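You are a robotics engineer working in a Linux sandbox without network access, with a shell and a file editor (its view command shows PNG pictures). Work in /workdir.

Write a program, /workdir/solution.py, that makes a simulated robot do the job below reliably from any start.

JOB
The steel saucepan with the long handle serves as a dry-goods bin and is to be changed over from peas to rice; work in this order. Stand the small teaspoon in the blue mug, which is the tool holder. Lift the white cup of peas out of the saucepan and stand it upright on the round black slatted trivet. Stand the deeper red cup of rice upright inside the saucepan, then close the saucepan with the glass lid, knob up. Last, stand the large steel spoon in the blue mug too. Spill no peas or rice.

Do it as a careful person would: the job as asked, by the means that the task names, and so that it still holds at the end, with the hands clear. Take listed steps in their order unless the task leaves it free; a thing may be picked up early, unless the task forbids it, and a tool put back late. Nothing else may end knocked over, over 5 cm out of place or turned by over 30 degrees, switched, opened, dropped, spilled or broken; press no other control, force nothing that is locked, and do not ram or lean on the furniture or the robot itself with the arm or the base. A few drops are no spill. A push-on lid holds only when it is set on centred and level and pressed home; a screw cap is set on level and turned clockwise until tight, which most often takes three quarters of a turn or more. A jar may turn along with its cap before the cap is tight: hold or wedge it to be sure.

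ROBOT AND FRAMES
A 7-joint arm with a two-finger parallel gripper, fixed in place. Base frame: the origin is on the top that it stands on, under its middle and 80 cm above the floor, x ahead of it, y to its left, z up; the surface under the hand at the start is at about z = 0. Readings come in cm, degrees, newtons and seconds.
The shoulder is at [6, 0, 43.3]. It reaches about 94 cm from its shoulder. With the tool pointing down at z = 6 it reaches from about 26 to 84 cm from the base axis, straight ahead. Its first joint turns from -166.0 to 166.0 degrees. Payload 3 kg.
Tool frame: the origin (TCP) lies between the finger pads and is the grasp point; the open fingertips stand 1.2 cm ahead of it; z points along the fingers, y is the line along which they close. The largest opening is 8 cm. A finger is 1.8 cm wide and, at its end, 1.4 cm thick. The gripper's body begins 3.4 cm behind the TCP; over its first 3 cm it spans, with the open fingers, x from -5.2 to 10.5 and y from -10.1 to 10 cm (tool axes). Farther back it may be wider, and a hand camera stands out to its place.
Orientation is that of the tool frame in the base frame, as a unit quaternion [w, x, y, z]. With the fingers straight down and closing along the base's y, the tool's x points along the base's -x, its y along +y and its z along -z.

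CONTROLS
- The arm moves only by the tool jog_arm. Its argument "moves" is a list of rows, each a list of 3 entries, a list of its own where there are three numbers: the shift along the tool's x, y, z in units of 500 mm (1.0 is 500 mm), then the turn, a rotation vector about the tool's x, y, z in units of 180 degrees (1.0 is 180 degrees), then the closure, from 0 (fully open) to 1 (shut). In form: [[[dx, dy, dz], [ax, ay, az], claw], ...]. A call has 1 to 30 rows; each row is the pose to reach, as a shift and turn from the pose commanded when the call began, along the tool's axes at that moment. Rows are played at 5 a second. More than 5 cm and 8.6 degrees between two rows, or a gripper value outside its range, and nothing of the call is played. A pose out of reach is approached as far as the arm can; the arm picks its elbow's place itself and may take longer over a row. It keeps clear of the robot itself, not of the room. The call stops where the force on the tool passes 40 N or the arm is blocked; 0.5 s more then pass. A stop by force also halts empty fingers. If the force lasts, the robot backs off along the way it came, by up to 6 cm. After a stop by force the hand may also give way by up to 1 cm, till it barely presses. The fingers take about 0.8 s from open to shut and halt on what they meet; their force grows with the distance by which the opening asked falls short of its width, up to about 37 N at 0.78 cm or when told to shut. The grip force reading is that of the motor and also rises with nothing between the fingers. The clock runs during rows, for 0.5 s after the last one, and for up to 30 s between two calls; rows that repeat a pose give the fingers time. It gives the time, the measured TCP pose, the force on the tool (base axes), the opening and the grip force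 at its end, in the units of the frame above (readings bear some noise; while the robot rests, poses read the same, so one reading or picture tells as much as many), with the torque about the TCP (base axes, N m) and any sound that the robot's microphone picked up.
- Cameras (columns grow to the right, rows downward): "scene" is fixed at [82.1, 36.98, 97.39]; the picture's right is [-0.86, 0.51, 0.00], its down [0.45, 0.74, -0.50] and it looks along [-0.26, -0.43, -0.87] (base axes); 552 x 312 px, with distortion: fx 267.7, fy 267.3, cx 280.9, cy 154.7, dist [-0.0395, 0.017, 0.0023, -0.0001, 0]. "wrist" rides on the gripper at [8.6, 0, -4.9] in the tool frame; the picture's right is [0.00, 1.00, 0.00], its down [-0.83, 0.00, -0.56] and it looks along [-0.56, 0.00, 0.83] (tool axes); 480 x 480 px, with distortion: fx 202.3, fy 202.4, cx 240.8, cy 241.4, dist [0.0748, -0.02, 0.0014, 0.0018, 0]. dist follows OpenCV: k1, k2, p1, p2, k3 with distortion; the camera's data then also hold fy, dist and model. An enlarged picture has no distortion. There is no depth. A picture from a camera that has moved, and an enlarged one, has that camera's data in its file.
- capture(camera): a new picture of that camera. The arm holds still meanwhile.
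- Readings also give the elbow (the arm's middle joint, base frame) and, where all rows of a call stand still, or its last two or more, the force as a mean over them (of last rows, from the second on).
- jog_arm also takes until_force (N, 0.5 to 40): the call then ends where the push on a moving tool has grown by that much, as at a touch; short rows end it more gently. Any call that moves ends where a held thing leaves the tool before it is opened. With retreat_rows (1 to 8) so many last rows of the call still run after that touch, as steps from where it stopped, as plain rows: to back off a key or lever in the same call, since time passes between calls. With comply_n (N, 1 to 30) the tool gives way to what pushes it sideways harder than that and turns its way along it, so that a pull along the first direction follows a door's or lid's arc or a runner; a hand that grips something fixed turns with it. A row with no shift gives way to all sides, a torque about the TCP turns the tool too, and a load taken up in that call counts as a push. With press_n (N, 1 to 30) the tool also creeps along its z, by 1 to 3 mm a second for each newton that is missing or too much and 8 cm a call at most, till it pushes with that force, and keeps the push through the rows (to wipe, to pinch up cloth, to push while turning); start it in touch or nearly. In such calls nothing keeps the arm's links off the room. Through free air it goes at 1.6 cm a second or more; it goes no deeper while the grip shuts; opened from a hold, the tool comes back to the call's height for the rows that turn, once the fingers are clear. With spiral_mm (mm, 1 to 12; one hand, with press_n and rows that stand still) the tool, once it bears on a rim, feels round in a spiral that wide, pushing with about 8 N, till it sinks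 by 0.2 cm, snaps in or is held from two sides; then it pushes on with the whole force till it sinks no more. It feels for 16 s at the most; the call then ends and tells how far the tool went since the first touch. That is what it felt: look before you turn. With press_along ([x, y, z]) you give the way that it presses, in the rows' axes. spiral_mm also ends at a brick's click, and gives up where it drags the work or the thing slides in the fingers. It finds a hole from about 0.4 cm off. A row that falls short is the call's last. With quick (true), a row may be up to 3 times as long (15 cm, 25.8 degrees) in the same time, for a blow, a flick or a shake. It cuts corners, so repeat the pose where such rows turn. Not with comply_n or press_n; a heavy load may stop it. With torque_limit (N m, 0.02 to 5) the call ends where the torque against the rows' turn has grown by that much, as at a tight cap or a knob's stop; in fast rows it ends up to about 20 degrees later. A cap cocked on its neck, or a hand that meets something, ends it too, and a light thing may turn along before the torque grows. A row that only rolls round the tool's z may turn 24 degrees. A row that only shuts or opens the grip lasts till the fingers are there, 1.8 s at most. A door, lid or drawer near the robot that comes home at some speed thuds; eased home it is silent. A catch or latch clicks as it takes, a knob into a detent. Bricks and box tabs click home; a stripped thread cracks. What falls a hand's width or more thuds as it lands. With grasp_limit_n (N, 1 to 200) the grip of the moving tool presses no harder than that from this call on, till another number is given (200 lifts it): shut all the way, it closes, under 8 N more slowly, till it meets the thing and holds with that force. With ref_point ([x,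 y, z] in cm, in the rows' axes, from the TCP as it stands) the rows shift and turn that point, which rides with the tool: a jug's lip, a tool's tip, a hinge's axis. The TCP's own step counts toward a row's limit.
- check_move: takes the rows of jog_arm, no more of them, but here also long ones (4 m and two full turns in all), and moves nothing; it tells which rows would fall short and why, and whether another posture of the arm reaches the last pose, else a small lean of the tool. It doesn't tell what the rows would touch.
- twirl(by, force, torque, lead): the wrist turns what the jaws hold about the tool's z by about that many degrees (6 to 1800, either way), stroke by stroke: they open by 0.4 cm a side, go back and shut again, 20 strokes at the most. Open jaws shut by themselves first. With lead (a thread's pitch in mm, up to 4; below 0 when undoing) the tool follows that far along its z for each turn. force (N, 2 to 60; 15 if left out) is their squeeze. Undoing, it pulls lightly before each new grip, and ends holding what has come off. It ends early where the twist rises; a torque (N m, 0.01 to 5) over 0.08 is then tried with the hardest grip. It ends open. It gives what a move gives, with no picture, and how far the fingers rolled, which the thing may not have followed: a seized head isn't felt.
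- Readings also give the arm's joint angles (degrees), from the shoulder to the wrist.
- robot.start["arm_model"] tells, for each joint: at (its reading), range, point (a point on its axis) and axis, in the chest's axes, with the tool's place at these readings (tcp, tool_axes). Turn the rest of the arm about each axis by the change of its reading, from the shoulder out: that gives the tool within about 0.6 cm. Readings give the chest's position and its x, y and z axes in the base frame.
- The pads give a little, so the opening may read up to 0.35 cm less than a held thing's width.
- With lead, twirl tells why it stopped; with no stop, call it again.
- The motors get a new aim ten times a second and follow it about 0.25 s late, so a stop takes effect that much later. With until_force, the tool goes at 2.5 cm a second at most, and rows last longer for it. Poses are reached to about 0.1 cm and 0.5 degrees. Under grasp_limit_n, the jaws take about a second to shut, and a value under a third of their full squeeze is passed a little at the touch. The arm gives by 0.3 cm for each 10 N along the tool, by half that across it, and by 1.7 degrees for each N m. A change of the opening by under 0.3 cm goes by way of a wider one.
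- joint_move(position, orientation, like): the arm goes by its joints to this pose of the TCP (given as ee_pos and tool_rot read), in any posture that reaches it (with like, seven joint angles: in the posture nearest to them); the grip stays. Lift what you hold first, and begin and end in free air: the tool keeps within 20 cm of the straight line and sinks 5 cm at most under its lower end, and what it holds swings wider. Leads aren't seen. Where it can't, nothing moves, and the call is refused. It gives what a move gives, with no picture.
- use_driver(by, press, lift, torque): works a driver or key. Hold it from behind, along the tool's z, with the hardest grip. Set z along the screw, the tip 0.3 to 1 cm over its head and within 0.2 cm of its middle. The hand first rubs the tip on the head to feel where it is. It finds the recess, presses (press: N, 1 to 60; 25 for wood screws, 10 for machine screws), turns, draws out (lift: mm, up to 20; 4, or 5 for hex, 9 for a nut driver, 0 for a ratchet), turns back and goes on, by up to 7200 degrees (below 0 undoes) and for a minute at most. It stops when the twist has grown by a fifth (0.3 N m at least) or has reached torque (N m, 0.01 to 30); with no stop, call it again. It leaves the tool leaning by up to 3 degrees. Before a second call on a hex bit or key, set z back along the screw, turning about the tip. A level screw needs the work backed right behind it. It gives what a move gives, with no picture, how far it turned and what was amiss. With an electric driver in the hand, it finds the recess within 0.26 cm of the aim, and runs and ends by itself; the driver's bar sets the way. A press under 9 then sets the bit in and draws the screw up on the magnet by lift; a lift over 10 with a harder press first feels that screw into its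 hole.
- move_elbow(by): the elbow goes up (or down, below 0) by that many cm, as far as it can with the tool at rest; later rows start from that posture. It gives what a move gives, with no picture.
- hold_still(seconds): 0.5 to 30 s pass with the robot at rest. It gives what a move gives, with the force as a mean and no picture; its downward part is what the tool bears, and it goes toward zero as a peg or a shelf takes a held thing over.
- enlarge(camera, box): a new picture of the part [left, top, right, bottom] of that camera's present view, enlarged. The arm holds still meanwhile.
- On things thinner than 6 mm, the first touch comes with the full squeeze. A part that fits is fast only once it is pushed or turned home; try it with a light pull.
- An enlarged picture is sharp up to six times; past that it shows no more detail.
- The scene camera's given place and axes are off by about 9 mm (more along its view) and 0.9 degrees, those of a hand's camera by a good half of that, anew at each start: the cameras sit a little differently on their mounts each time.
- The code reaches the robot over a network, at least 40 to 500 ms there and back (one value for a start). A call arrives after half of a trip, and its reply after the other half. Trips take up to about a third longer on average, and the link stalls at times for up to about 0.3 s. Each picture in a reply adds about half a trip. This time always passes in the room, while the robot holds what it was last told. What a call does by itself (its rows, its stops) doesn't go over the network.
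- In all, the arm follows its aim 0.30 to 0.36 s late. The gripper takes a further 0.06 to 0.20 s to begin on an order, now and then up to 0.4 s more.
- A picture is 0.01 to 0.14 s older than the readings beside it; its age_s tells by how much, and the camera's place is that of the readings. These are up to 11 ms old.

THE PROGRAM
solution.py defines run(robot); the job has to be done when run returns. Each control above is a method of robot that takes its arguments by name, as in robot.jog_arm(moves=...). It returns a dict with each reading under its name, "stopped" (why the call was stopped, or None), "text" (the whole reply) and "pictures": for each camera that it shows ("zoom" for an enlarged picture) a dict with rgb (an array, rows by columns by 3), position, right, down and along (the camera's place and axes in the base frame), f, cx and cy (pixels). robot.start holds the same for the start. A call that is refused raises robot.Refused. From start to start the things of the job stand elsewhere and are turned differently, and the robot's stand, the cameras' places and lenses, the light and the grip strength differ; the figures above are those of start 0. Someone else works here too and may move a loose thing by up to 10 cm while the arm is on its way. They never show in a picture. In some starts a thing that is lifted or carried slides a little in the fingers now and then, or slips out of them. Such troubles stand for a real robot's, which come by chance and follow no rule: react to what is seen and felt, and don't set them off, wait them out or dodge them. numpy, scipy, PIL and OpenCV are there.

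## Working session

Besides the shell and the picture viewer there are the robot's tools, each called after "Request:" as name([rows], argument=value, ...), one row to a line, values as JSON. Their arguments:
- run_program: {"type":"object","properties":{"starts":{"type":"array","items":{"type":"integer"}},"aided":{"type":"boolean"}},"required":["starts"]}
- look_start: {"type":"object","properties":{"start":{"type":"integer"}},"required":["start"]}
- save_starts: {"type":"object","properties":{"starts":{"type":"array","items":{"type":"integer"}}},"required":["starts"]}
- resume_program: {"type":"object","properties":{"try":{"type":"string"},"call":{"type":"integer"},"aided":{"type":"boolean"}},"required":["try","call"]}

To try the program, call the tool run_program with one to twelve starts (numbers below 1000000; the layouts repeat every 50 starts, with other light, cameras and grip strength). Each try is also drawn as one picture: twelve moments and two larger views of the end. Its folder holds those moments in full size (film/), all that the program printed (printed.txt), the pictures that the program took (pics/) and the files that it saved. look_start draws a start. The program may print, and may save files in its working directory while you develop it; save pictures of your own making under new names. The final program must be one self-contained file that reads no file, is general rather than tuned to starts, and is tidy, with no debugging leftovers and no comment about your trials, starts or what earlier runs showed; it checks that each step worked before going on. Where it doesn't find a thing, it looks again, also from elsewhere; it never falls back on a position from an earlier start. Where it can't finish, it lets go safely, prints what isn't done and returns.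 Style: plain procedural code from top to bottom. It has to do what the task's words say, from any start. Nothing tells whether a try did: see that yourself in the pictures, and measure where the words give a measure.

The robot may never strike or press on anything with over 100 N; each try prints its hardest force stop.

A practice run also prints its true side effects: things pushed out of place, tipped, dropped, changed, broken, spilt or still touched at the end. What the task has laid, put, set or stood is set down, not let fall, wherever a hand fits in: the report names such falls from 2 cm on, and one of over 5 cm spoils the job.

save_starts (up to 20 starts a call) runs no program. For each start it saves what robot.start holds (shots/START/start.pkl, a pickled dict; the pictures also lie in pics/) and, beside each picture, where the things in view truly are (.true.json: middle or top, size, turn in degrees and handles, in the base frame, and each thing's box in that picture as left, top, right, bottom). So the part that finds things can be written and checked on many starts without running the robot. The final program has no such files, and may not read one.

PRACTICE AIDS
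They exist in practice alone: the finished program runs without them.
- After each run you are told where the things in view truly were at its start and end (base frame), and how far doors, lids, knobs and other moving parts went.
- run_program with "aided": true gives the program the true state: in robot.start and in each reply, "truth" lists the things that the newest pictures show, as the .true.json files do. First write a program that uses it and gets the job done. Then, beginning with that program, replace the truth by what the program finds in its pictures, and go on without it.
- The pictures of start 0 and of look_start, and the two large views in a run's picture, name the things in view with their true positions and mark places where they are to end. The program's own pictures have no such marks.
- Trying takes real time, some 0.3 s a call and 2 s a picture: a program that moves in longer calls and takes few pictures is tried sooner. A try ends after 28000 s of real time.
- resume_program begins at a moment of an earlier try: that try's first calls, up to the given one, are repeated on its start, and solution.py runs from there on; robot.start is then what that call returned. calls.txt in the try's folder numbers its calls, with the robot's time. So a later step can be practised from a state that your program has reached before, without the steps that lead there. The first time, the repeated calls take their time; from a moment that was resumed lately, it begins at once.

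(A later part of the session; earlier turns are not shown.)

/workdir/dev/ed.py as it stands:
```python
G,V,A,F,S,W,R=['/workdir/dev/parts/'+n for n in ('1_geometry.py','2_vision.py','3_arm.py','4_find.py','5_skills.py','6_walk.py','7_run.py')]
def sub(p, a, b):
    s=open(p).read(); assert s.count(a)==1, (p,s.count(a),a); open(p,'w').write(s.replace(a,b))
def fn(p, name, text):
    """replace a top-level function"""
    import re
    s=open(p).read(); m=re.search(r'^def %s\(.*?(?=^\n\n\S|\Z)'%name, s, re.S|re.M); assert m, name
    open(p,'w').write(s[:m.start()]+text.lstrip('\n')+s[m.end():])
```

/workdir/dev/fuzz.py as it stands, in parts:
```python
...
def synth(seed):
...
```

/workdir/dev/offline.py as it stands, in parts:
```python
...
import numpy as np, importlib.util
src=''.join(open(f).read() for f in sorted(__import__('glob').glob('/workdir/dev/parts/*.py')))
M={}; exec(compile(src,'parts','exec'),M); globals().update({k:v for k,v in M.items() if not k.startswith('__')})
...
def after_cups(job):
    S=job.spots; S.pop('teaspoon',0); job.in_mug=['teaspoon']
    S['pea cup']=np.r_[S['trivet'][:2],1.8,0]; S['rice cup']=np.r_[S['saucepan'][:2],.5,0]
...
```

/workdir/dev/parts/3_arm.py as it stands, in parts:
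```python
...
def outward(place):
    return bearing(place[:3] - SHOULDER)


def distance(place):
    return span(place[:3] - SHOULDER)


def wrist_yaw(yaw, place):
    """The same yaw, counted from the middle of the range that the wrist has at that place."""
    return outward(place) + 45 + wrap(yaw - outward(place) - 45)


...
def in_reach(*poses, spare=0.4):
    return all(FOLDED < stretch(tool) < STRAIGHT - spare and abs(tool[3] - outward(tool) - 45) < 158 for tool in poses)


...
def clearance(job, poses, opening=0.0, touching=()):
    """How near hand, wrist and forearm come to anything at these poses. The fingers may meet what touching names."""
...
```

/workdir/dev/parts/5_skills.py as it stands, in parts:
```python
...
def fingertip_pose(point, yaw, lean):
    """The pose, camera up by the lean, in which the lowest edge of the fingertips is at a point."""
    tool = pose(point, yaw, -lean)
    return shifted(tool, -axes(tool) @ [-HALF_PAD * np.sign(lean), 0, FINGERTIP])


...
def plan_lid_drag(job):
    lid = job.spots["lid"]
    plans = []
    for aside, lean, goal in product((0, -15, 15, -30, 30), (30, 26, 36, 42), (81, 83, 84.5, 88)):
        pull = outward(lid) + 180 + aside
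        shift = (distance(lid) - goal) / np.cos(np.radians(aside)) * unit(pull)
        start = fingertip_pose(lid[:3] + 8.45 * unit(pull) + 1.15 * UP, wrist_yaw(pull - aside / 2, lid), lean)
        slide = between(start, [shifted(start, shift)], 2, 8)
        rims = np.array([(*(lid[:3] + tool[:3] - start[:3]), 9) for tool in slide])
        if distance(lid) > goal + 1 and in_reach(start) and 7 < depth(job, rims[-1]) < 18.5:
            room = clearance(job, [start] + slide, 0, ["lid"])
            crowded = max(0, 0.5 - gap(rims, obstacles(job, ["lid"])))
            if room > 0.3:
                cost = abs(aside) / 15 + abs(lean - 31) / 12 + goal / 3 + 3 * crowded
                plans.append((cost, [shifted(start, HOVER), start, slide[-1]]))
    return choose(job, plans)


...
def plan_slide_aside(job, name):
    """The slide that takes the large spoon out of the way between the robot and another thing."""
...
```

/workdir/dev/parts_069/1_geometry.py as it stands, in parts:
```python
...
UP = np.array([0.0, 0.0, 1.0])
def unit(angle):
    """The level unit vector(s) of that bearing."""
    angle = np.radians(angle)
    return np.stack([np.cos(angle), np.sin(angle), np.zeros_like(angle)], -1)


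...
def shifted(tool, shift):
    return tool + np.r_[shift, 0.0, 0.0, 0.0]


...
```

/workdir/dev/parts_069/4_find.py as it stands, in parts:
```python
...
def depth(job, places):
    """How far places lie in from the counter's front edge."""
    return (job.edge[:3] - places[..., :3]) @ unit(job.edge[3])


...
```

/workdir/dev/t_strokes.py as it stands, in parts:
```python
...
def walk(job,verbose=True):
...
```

```bash
cd /workdir; cat > /tmp/fz.py <<'EOF'
import sys; sys.path.insert(0,'/workdir/dev')
from fuzz import *
for n in map(int,sys.argv[1:]):
    job=synth(n); print(n,{k:v.round(1).tolist() for k,v in job.spots.items()}); after_cups(job)
    lid=job.spots['lid']; print(distance(lid),depth(job,lid),plan_lid_drag(job), plan_slide_aside(job,'lid'))
    for aside,lean in product((0,-15,15,-30,30),(26,30,36)):
        pull = outward(lid) + 180 + aside; goal=84.5
        shift = (distance(lid) - goal) / np.cos(np.radians(aside)) * unit(pull)
        start = fingertip_pose(lid[:3] + 8.45 * unit(pull) + 1.15 * UP, wrist_yaw(pull - aside / 2, lid), lean)
        print(aside,lean,in_reach(start),round(depth(job,lid[:3]+shift),1),round(clearance(job,[start,shifted(start,shift)],0,['lid']),1),end=' | ')
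    print()
EOF
python3 /tmp/fz.py 236 208
```

```text
236 {'saucepan': [57.0, -19.0, 0.0, 0.0], 'pea cup': [57.0, -19.0, 0.5, 0.0], 'mug': [72.9, -11.0, 0.0, 56.8], 'rice cup': [38.3, -22.7, 0.0, -51.8], 'trivet': [30.4, 2.3, 0.0, -18.3], 'lid': [93.0, 0.1, 0.0, 8.9], 'large spoon': [59.3, -0.3, 0.0, -178.1], 'teaspoon': [65.4, 6.1, 0.0, 184.4]}
86.96637588501692 13.769416236325934 None None
0 26 True 13.8 -1.6 | 0 30 True 13.8 -2.5 | 0 36 True 13.8 -3.2 | -15 26 True 13.1 -1.2 | -15 30 True 13.1 -1.2 | -15 36 True 13.1 -1.6 | 15 26 True 14.4 -2.4 | 15 30 True 14.4 -3.4 | 15 36 True 14.4 -4.4 | -30 26 True 12.3 -0.2 | -30 30 True 12.3 -0.6 | -30 36 True 12.3 -0.8 | 30 26 True 15.2 -4.5 | 30 30 True 15.2 -5.4 | 30 36 True 15.2 -5.5 | 
208 {'saucepan': [57.0, -19.0, 0.0, 0.0], 'pea cup': [57.0, -19.0, 0.5, 0.0], 'mug': [72.4, -17.3, 0.0, -75.6], 'rice cup': [42.6, -16.1, 0.0, -5.0], 'trivet': [27.5, -0.4, 0.0, 19.9], 'lid': [96.1, 0.1, 0.0, 22.3], 'large spoon': [76.7, -2.3, 0.0, 180.9], 'teaspoon': [70.3, 5.2, 0.0, 168.3]}
90.1398010162448 13.778858642658326 [array([ 8.79726448e+01,  6.46955836e-02,  1.26230869e+01,  1.80045220e+02,
       -2.60000000e+01,  0.00000000e+00]), array([ 8.79726448e+01,  6.46955836e-02,  2.62308689e+00,  1.80045220e+02,
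       -2.60000000e+01,  0.00000000e+00]), array([ 8.58328444e+01,  6.30067808e-02,  2.62308689e+00,  1.80045220e+02,
       -2.60000000e+01,  0.00000000e+00])] [array([  70.37324119,   -2.90406493,   12.81938311, -104.14364417,
         18.        ,    0.        ]), array([  70.37324119,   -2.90406493,    2.81938311, -104.14364417,
         18.        ,    0.        ]), array([  62.24523435,   -6.63709384,    2.81938311, -104.14364417,
         18.        ,    0.        ])]
0 26 True 13.8 1.1 | 0 30 True 13.8 -0.4 | 0 36 True 13.8 -0.6 | -15 26 True 12.3 2.9 | -15 30 True 12.3 2.5 | -15 36 True 12.3 2.0 | 15 26 True 15.3 -1.3 | 15 30 True 15.3 -2.4 | 15 36 True 15.3 -3.1 | -30 26 True 10.5 2.9 | -30 30 True 10.5 2.6 | -30 36 True 10.5 2.1 | 30 26 True 17.0 -2.5 | 30 30 True 17.0 -3.3 | 30 36 True 17.0 -4.4 | 
```

```bash
cd /workdir; python3 - <<'EOF'
import sys; sys.path.insert(0,'dev')
from ed import *
sub(S,"product((0, -15, 15, -30, 30), (30, 26, 36, 42)","product(range(-45, 46, 15), (30, 26, 36, 42)")
EOF
export OMP_NUM_THREADS=1 OPENBLAS_NUM_THREADS=1; python3 dev/fuzz.py 236; cp -r dev/parts dev/parts_071; for r in 069_start12 069_start31 069_start15; do echo == $r; grep -n -i "stopped in row" runs/$r/log.txt | grep -v "changed by as much" | cut -c1-200; done; grep -n "finds no way" -r runs/069_start12/printed.txt; awk '/plan_pinch/{f=1} f' runs/069_start12/log.txt | cut -c1-200 | sed -n 1,150p | grep -v "pinch_lightly<take_spoon" | cut -c1-190 | head -120
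```

```text
236 p-1 mug | ok | ok | 87 d(5.0) ok | sp-1 mug 1
== 069_start12
68:51 take_spoon<stand_spoon  [53.69, 57.63, 8.39] F [0.9, 0.1, 0.0] w 0.72   stopped in row 11: the held thing left the tool; the commanded pose is now the measured one   teaspoon([51.8,55.6,0.7],-13
98:78 travel<line_up  [66.41, 48.37, 23.64] F [-1.2, 1.9, -0.2] w 0.02 f25.3  stopped in row 11: the held thing left the tool; the commanded pose is now the measured one  ['heard: thud'] teaspoon([65.
914:670 travel<line_up  [60.27, 61.83, 22.53] F [0.7, -0.4, 0.8] w 0.0 f25.1  stopped in row 8: the held thing left the tool; the commanded pose is now the measured one   saucepanlid([60.7,67.2,2.9],4
== 069_start31
== 069_start15
204:164 travel<line_up  [79.99, 0.06, 22.01] F [1.6, 0.0, -0.6] w 0.0 f21.7  stopped in row 8: the held thing left the tool; the commanded pose is now the measured one   saucepanlid([85.4,3.6,2.9],-75
222:180 travel<line_up  [81.61, 1.23, 22.14] F [1.6, 1.0, 0.5] w 0.0 f25.1  stopped in row 7: the held thing left the tool; the commanded pose is now the measured one   saucepanlid([85.5,3.4,2.9],-75.
3:Trouble: the hand finds no way to the teaspoon.
   * plan_pinch None 0.0s
   * plan_slide [[50.6, 54.8, 2.2, 225.5, 0.0, 0.0], [48.0, 51.7, 2.2, 225.5, 0.0, 0.0]] 6.7s
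   * plan_slide_to_pinch [[50.6, 54.8, 2.2, 225.5, 0.0, 0.0], [48.0, 51.7, 2.2, 225.5, 0.0, 0.0]] 6.9s
   * plan_slide [[50.6, 54.8, 2.2, 225.5, 0.0, 0.0], [48.0, 51.7, 2.2, 225.5, 0.0, 0.0]] 2.5s
   * plan_slide_to_pinch [[50.6, 54.8, 2.2, 225.5, 0.0, 0.0], [48.0, 51.7, 2.2, 225.5, 0.0, 0.0]] 2.8s
18 travel<line_up  [50.82, 54.84, 12.47] F [0.3, 0.6, 0.7] w 8.02     
19 move_elbow
20 capture
   * search ('teaspoon', [53.72, 57.9, 0.0, 225.12], 0.77) 3.0s
   * search ('teaspoon', [53.54, 57.72, 1.38, 225.12], 0.67) 3.2s
   * plan_slide [[50.5, 54.6, 2.2, 225.1, 0.0, 0.0], [47.9, 51.6, 2.2, 225.1, 0.0, 0.0]] 3.0s
   * plan_slide_to_pinch [[50.5, 54.6, 2.2, 225.1, 0.0, 0.0], [47.9, 51.6, 2.2, 225.1, 0.0, 0.0]] 3.2s
22 travel<line_up  [50.41, 54.64, 12.25] F [-0.5, -0.2, 0.1] w 8.02     
23 drag<take_spoon {'grasp_limit_n': 200} [50.47, 54.69, 12.12] F [0.0, 0.1, -0.5] w 0.0 f25.0    
24 lower<drag {'until_force': 5} [50.38, 54.68, 3.72] F [0.6, -0.1, 0.1] w 0.0 f24.8    
25 capture
   * search ('teaspoon', [53.72, 57.9, 0.0, 225.12], 0.74) 1.1s
26 touch<drag {'until_force': 2} [50.54, 54.65, 2.31] F [0.0, -0.2, -0.2] w 0.0 f25.2  stopped in row 12: the force on the tool changed by as much as was asked; the commanded pose now lies o
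27 drag<take_spoon {'press_n': 4} [50.54, 54.72, 2.27] F [-0.8, -0.7, 4.6] w 0.0 f24.8    
28 drag<take_spoon {'press_n': 4} [47.96, 51.64, 2.29] F [-0.4, 1.2, 2.6] w 0.0 f24.8     teaspoon([51.1,55.0,0.8],-135.0,1)
29 withdraw<drag  [47.87, 51.5, 5.08] F [0.7, 0.3, -0.1] w 0.0 f25.7    
30 withdraw<drag  [47.74, 51.29, 12.97] F [-0.1, 0.5, -0.4] w 8.02     
31 capture
   * search ('teaspoon', [51.07, 54.88, 0.0, 225.32], 0.75) 1.3s
   * search ('teaspoon', [50.85, 54.63, 1.38, 225.5], 0.67) 1.3s
   * plan_pinch [[53.8, 57.6, 1.2, 225.3, 0.0, 0.0]] 1.4s
   * plan_pinch [[53.8, 57.6, 1.2, 225.3, 0.0, 0.0]] 0.3s
34 travel<line_up  [53.84, 57.79, 11.18] F [1.1, 0.2, 0.4] w 8.02     
35 move_elbow
36 capture
   * search ('teaspoon', [51.05, 54.86, 0.0, 225.5], 0.72) 1.2s
   * search ('teaspoon', [50.55, 54.36, 1.38, 225.88], 0.53) 1.1s
   * plan_pinch [[53.7, 57.6, 1.2, 225.5, 0.0, 0.0]] 1.4s
38 travel<line_up  [53.76, 57.58, 11.22] F [0.6, 0.2, -0.9] w 8.02     
39 take_spoon<stand_spoon {'grasp_limit_n': 200} [53.77, 57.59, 11.22] F [-0.6, 0.8, -0.8] w 0.0 f25.3    
40 lower<take_spoon {'until_force': 5} [53.78, 57.63, 2.46] F [0.7, -0.3, -0.1] w 0.0 f25.4    
41 capture
   * search ('teaspoon', [44.0, 63.51, 0.0, 353.12], 0.18) 1.1s
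42 touch<pinch_lightly {'until_force': 3} [53.74, 57.62, 1.87] F [1.5, 0.1, 1.5] w 0.0 f25.0  stopped in row 8: the force on the tool changed by as much as was asked; the commanded pose now 
45 touch<pinch_lightly {'until_force': 2} [53.67, 57.6, 1.23] F [0.4, -0.2, 0.7] w 2.09 f0.7  stopped in row 11: the force on the tool changed by as much as was asked; the commanded pose now
51 take_spoon<stand_spoon  [53.69, 57.63, 8.39] F [0.9, 0.1, 0.0] w 0.72   stopped in row 11: the held thing left the tool; the commanded pose is now the measured one   teaspoon([51.8,55.6,0
52 back_off  [53.68, 57.68, 14.46] F [-0.1, -0.4, -0.3] w 0.72     
53 back_off {'grasp_limit_n': 200} [53.73, 57.36, 20.47] F [-0.9, -0.4, 0.4] w 7.98     
   * plan_pinch [[53.7, 57.6, 1.2, 225.5, 0.0, 0.0]] 1.1s
   * plan_pinch [[53.7, 57.6, 1.2, 225.5, 0.0, 0.0]] 0.2s
56 travel<line_up  [53.76, 57.64, 11.3] F [0.0, 0.0, -0.3] w 7.98     
57 move_elbow
58 capture
   * search ('teaspoon', [51.82, 55.48, 0.0, 225.88], 0.73) 1.2s
   * search ('teaspoon', [51.12, 54.73, 1.38, 225.68], 0.57) 1.4s
   * plan_pinch [[54.5, 58.2, 1.2, 225.9, 0.0, 0.0]] 1.3s
60 travel<line_up  [54.52, 58.36, 11.22] F [0.2, -0.4, -0.1] w 7.98     
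61 take_spoon<stand_spoon {'grasp_limit_n': 200} [54.52, 58.24, 11.22] F [-0.9, 0.3, 0.0] w 0.02 f23.0    
62 lower<take_spoon {'until_force': 5} [54.54, 58.36, 2.2] F [-0.3, 0.5, 0.0] w 0.02 f23.3    
63 capture
   * search ('teaspoon', [44.67, 64.23, 0.0, 353.7], 0.16) 2.7s
64 touch<pinch_lightly {'until_force': 3} [54.47, 58.33, 1.87] F [0.4, -0.3, -0.1] w 0.02 f23.1  stopped in row 7: the force on the tool changed by as much as was asked; the commanded pose n
67 touch<pinch_lightly {'until_force': 2} [54.5, 58.28, 1.26] F [0.4, 0.4, 0.2] w 2.09   stopped in row 11: the force on the tool changed by as much as was asked; the commanded pose now lies
73 take_spoon<stand_spoon  [54.54, 58.28, 10.67] F [-0.3, -0.5, 0.7] w 0.84 f3.7     teaspoon([53.2,56.9,5.9],-133.0,59)
74 grip<tighten {'grasp_limit_n': 10} [54.53, 58.28, 10.67] F [-0.4, 0.5, -0.2] w 0.75 f21.6    
75 grip<tighten {'grasp_limit_n': 200} [54.53, 58.28, 10.67] F [-0.7, 0.3, 0.3] w 0.75 f22.0    
76 take_spoon<stand_spoon  [54.59, 58.24, 12.64] F [-0.2, 0.0, 0.6] w 0.75 f22.1     teaspoon([53.2,56.8,7.9],-133.0,59)
   * plan_into_mug [[72.2, 43.5, 23.7, 213.3, -41.0, 0.0], [72.2, 43.5, 11.5, 213.3, -41.0, 0.0], [72.2, 43.5, 10.0, 213.3, -41.0, 0.0]] 1.2s
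78 travel<line_up  [66.41, 48.37, 23.64] F [-1.2, 1.9, -0.2] w 0.02 f25.3  stopped in row 11: the held thing left the tool; the commanded pose is now the measured one  ['heard: thud'] teaspo
79 back_off  [66.31, 48.41, 29.46] F [-0.3, -1.1, 0.1] w 0.02 f25.0    
80 back_off {'grasp_limit_n': 200} [66.31, 48.41, 29.46] F [0.3, 0.3, 0.5] w 7.96     
   * plan_pinch [[54.5, 58.2, 1.2, 225.9, 0.0, 0.0]] 0.2s
   * plan_pinch [[54.5, 58.2, 1.2, 225.9, 0.0, 0.0]] 0.2s
83 travel<line_up  [54.45, 58.15, 11.22] F [0.4, -0.1, -0.7] w 7.96     
84 move_elbow
85 capture
   * search ('teaspoon', [50.05, 68.11, 0.0, 229.12], 0.24) 1.1s
   * search ('teaspoon', [58.0, 49.86, 1.38, 40.07], 0.33) 1.2s
87 travel<look_around_for  [44.0, 46.01, 29.83] F [-0.4, 0.4, -0.1] w 7.96     
88 move_elbow
89 capture
   * search ('teaspoon', [65.87, 62.81, 0.0, 222.12], 0.73) 1.7s
   * search ('teaspoon', [66.05, 62.96, 1.38, 222.7], 0.59) 1.8s
   * plan_pinch None 0.0s
91 travel<look_around_for  [63.8, 60.7, 22.01] F [-0.2, -0.4, -0.6] w 7.96     
92 move_elbow
93 capture
   * search ('teaspoon', [65.85, 62.73, 0.0, 222.12], 0.72) 1.8s
   * search ('teaspoon', [65.67, 62.58, 1.38, 221.94], 0.72) 1.7s
94 back_off  [63.69, 60.75, 28.04] F [-0.2, 0.8, 0.0] w 7.96     
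95 back_off {'grasp_limit_n': 200} [63.69, 60.75, 28.03] F [-0.5, -0.1, 0.5] w 7.96     
96 travel<review  [49.88, 43.76, 42.93] F [0.1, -0.2, -0.6] w 7.96     
97 travel<review  [39.12, 30.99, 43.06] F [0.3, 0.2, -0.4] w 7.96     
98 move_elbow
99 overlook<review  [28.66, 38.42, 42.94] F [-0.1, -0.3, 0.4] w 7.96     
100 capture
101 overlook<review  [44.2, 23.74, 43.08] F [-0.3, 0.4, -0.2] w 7.96     
102 capture
103 overlook<review  [53.53, 31.29, 41.93] F [-0.9, -0.2, -0.4] w 7.96     
104 capture
105 overlook<review  [40.66, 32.17, 41.99] F [-0.1, 0.3, 0.9] w 7.96     
106 capture
107 overlook<review  [51.19, 53.63, 37.96] F [-0.4, 0.3, 0.4] w 7.96     
108 capture
   * search ('rice cup', [50.0, 19.97, 0.0, 0.0], 0.75) 0.1s
   * search ('pea cup', [60.69, 34.05, 0.5, 0.0], 0.76) 0.1s
   * search ('mug', [74.82, 45.27, 0.0, 316.0], 0.72) 0.1s
   * search ('saucepan', [60.74, 34.02, 0.0, 0.0], 0.79) 0.1s
   * search ('trivet', [15.7, 23.07, 0.0, 0.0], 0.55) 0.1s
   * search ('lid', [74.25, 80.51, 0.0, 0.0], 0.65) 0.1s
   * search ('large spoon', [57.57, 50.42, 0.0, 42.7], 0.72) 1.4s
   * search ('teaspoon', [66.17, 63.16, 1.38, 220.76], 0.47) 1.3s
   * plan_pinch None 0.0s
   * plan_slide [[63.0, 60.3, 2.5, 205.8, -25.0, 0.0], [49.0, 51.5, 2.5, 205.8, -25.0, 0.0]] 1.6s
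   * plan_slide_to_pinch [[63.0, 60.3, 2.5, 205.8, -25.0, 0.0], [49.0, 51.5, 2.5, 205.8, -25.0, 0.0]] 1.7s
   * plan_slide [[63.0, 60.3, 2.5, 205.8, -25.0, 0.0], [49.0, 51.5, 2.5, 205.8, -25.0, 0.0]] 0.6s
   * plan_slide_to_pinch [[63.0, 60.3, 2.5, 205.8, -25.0, 0.0], [49.0, 51.5, 2.5, 205.8, -25.0, 0.0]] 0.7s
111 travel<line_up  [63.02, 60.18, 12.44] F [0.9, -0.9, 0.5] w 7.96     
112 move_elbow
113 capture
   * search ('teaspoon', [65.8, 62.71, 0.0, 221.88], 0.65) 1.1s
   * search ('teaspoon', [65.57, 62.49, 1.38, 220.93], 0.62) 1.1s
   * plan_slide [[62.7, 59.8, 2.5, 206.9, -25.0, 0.0], [48.7, 51.0, 2.5, 206.9, -25.0, 0.0]] 1.8s
   * plan_slide_to_pinch [[62.7, 59.8, 2.5, 206.9, -25.0, 0.0], [48.7, 51.0, 2.5, 206.9, -25.0, 0.0]] 1.8s
115 travel<line_up  [62.64, 59.81, 12.5] F [-0.5, -0.5, 0.6] w 7.96     
```

```bash
cd /workdir; awk 'length>120{print FILENAME":"FNR": "$0}' dev/parts/*.py | sed 's#dev/parts/##'; python3 - <<'EOF'
import ast,glob,re,collections
src=''.join(open(f).read() for f in sorted(glob.glob('dev/parts/*.py')))
t=ast.parse(src)
names=collections.Counter(n.id for n in ast.walk(t) if isinstance(n,ast.Name) and isinstance(n.ctx,ast.Load))
for n in t.body:
    if isinstance(n,ast.FunctionDef):
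        if not names[n.name]: print('unused fn',n.name)
        loads={x.id for x in ast.walk(n) if isinstance(x,ast.Name) and isinstance(x.ctx,ast.Load)}
        stores={x.id for x in ast.walk(n) if isinstance(x,ast.Name) and isinstance(x.ctx,ast.Store)}|{a.arg for a in n.args.args}
        u=stores-loads-{'_'}
        if u: print(n.name,'unused',u)
        top={x.name for x in t.body if isinstance(x,ast.FunctionDef)}
        if stores&top: print(n.name,'shadows',stores&top)
    if isinstance(n,ast.Assign):
        for x in ast.walk(n.targets[0]):
            if isinstance(x,ast.Name) and not names[x.id]: print('unused const',x.id)
print('nodoc',[n.name for n in t.body if isinstance(n,ast.FunctionDef) and not ast.get_docstring(n)])
print(collections.Counter(re.findall(r'job\.(\w+)',src)))
EOF
```

```text
3_arm.py:34:     """The wrist, and the side piece of the forearm beside it, when swivelled about the hand from nearest to the shoulder."""
3_arm.py:99:     fingers = np.array([(0, side * (opening / 2 + out), z, 1) for side in (-1, 1) for out, z in ((0.6, 0.2), (1.4, -2.4))])
3_arm.py:140:         note(job, job.robot.jog_arm(moves=as_rows(job, part + part[-1:] * (0 if path else rest)), **options), part[-1][3])
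3_arm.py:217:         jog(job, shifted(job.tool, max(0, 40 - job.tool[2]) * UP + max(0, 42 - distance(job.tool)) * unit(outward(job.tool))))
4_find.py:8: FEET = {"pea cup": (0, PAN_FLOOR, TRIVET_TOP), "rice cup": (0, PAN_FLOOR), "lid": (0, LID_SEAT), "mug": (0,), "trivet": (0,),
4_find.py:65:     blue = [sample(blank_out(view, view.colours.copy(), body), pixels(view, placed(MUG_HANDLE, trials))) for view in views]
4_find.py:82:     slats = [np.linalg.norm(edges_from_above(views, level_grid(spot, 5, TRIVET_TOP)).mean((0, 1))) for spot in (first, second)]
4_find.py:169:     """Go to the first pose of a plan, look at the thing from there and plan anew, until the thing stays where it was seen."""
4_find.py:178:         nudged = [(0, [shifted(tool, change[:3]) for tool in poses])] if np.all(abs(change) < (0.25, 0.25, 0.1, 1.5)) else []
5_skills.py:199:     """How near a spoon lying at that spot comes to other things, and to the two edges of the free strip of the counter."""
6_walk.py:59:             wishes.append((distance(after) + 0.04 * (depth(job, after) - 9) ** 2 + max(0, 2 - room), toward, swing, after))
6_walk.py:72:                     job.stroke = (round(wrap(toward - ahead)), swing, round(wrap(heading - ahead)), round(wrap(spots[-1][3] + 180 - ahead)), lean, after.round(1))
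edges_from_above shadows {'level'}
unused fn run
nodoc ['bearing', 'wrap', 'turning', 'pose', 'shifted', 'pose_with_axes', 'ring', 'subdivided', 'sample', 'outlines', 'refine', 'level_grid', 'outward', 'distance', 'in_reach', 'gap', 'plate_gap', 'carried', 'note', 'go', 'grip', 'holds', 'release', 'travel', 'overlook', 'coloured_spot', 'survey', 'look_around_for', 'plan_cup_pinch', 'plan_knob_grasp', 'set_down', 'stands_on', 'move_cup', 'plan_lid_drag', 'plan_pinch', 'spots_around', 'lay_down', 'lower_into_mug', 'stand_spoon', 'make_stroke', 'walk_lid', 'close_saucepan', 'back_off', 'run']
Counter({'spots': 65, 'tool': 48, 'held': 33, 'reply': 15, 'opening': 12, 'edge': 11, 'side': 9, 'robot': 7, 'in_mug': 6, 'heading': 6, 'load': 5, 'mount': 5, 'grasp': 5, 'attempt': 5, 'stroke': 3})
```

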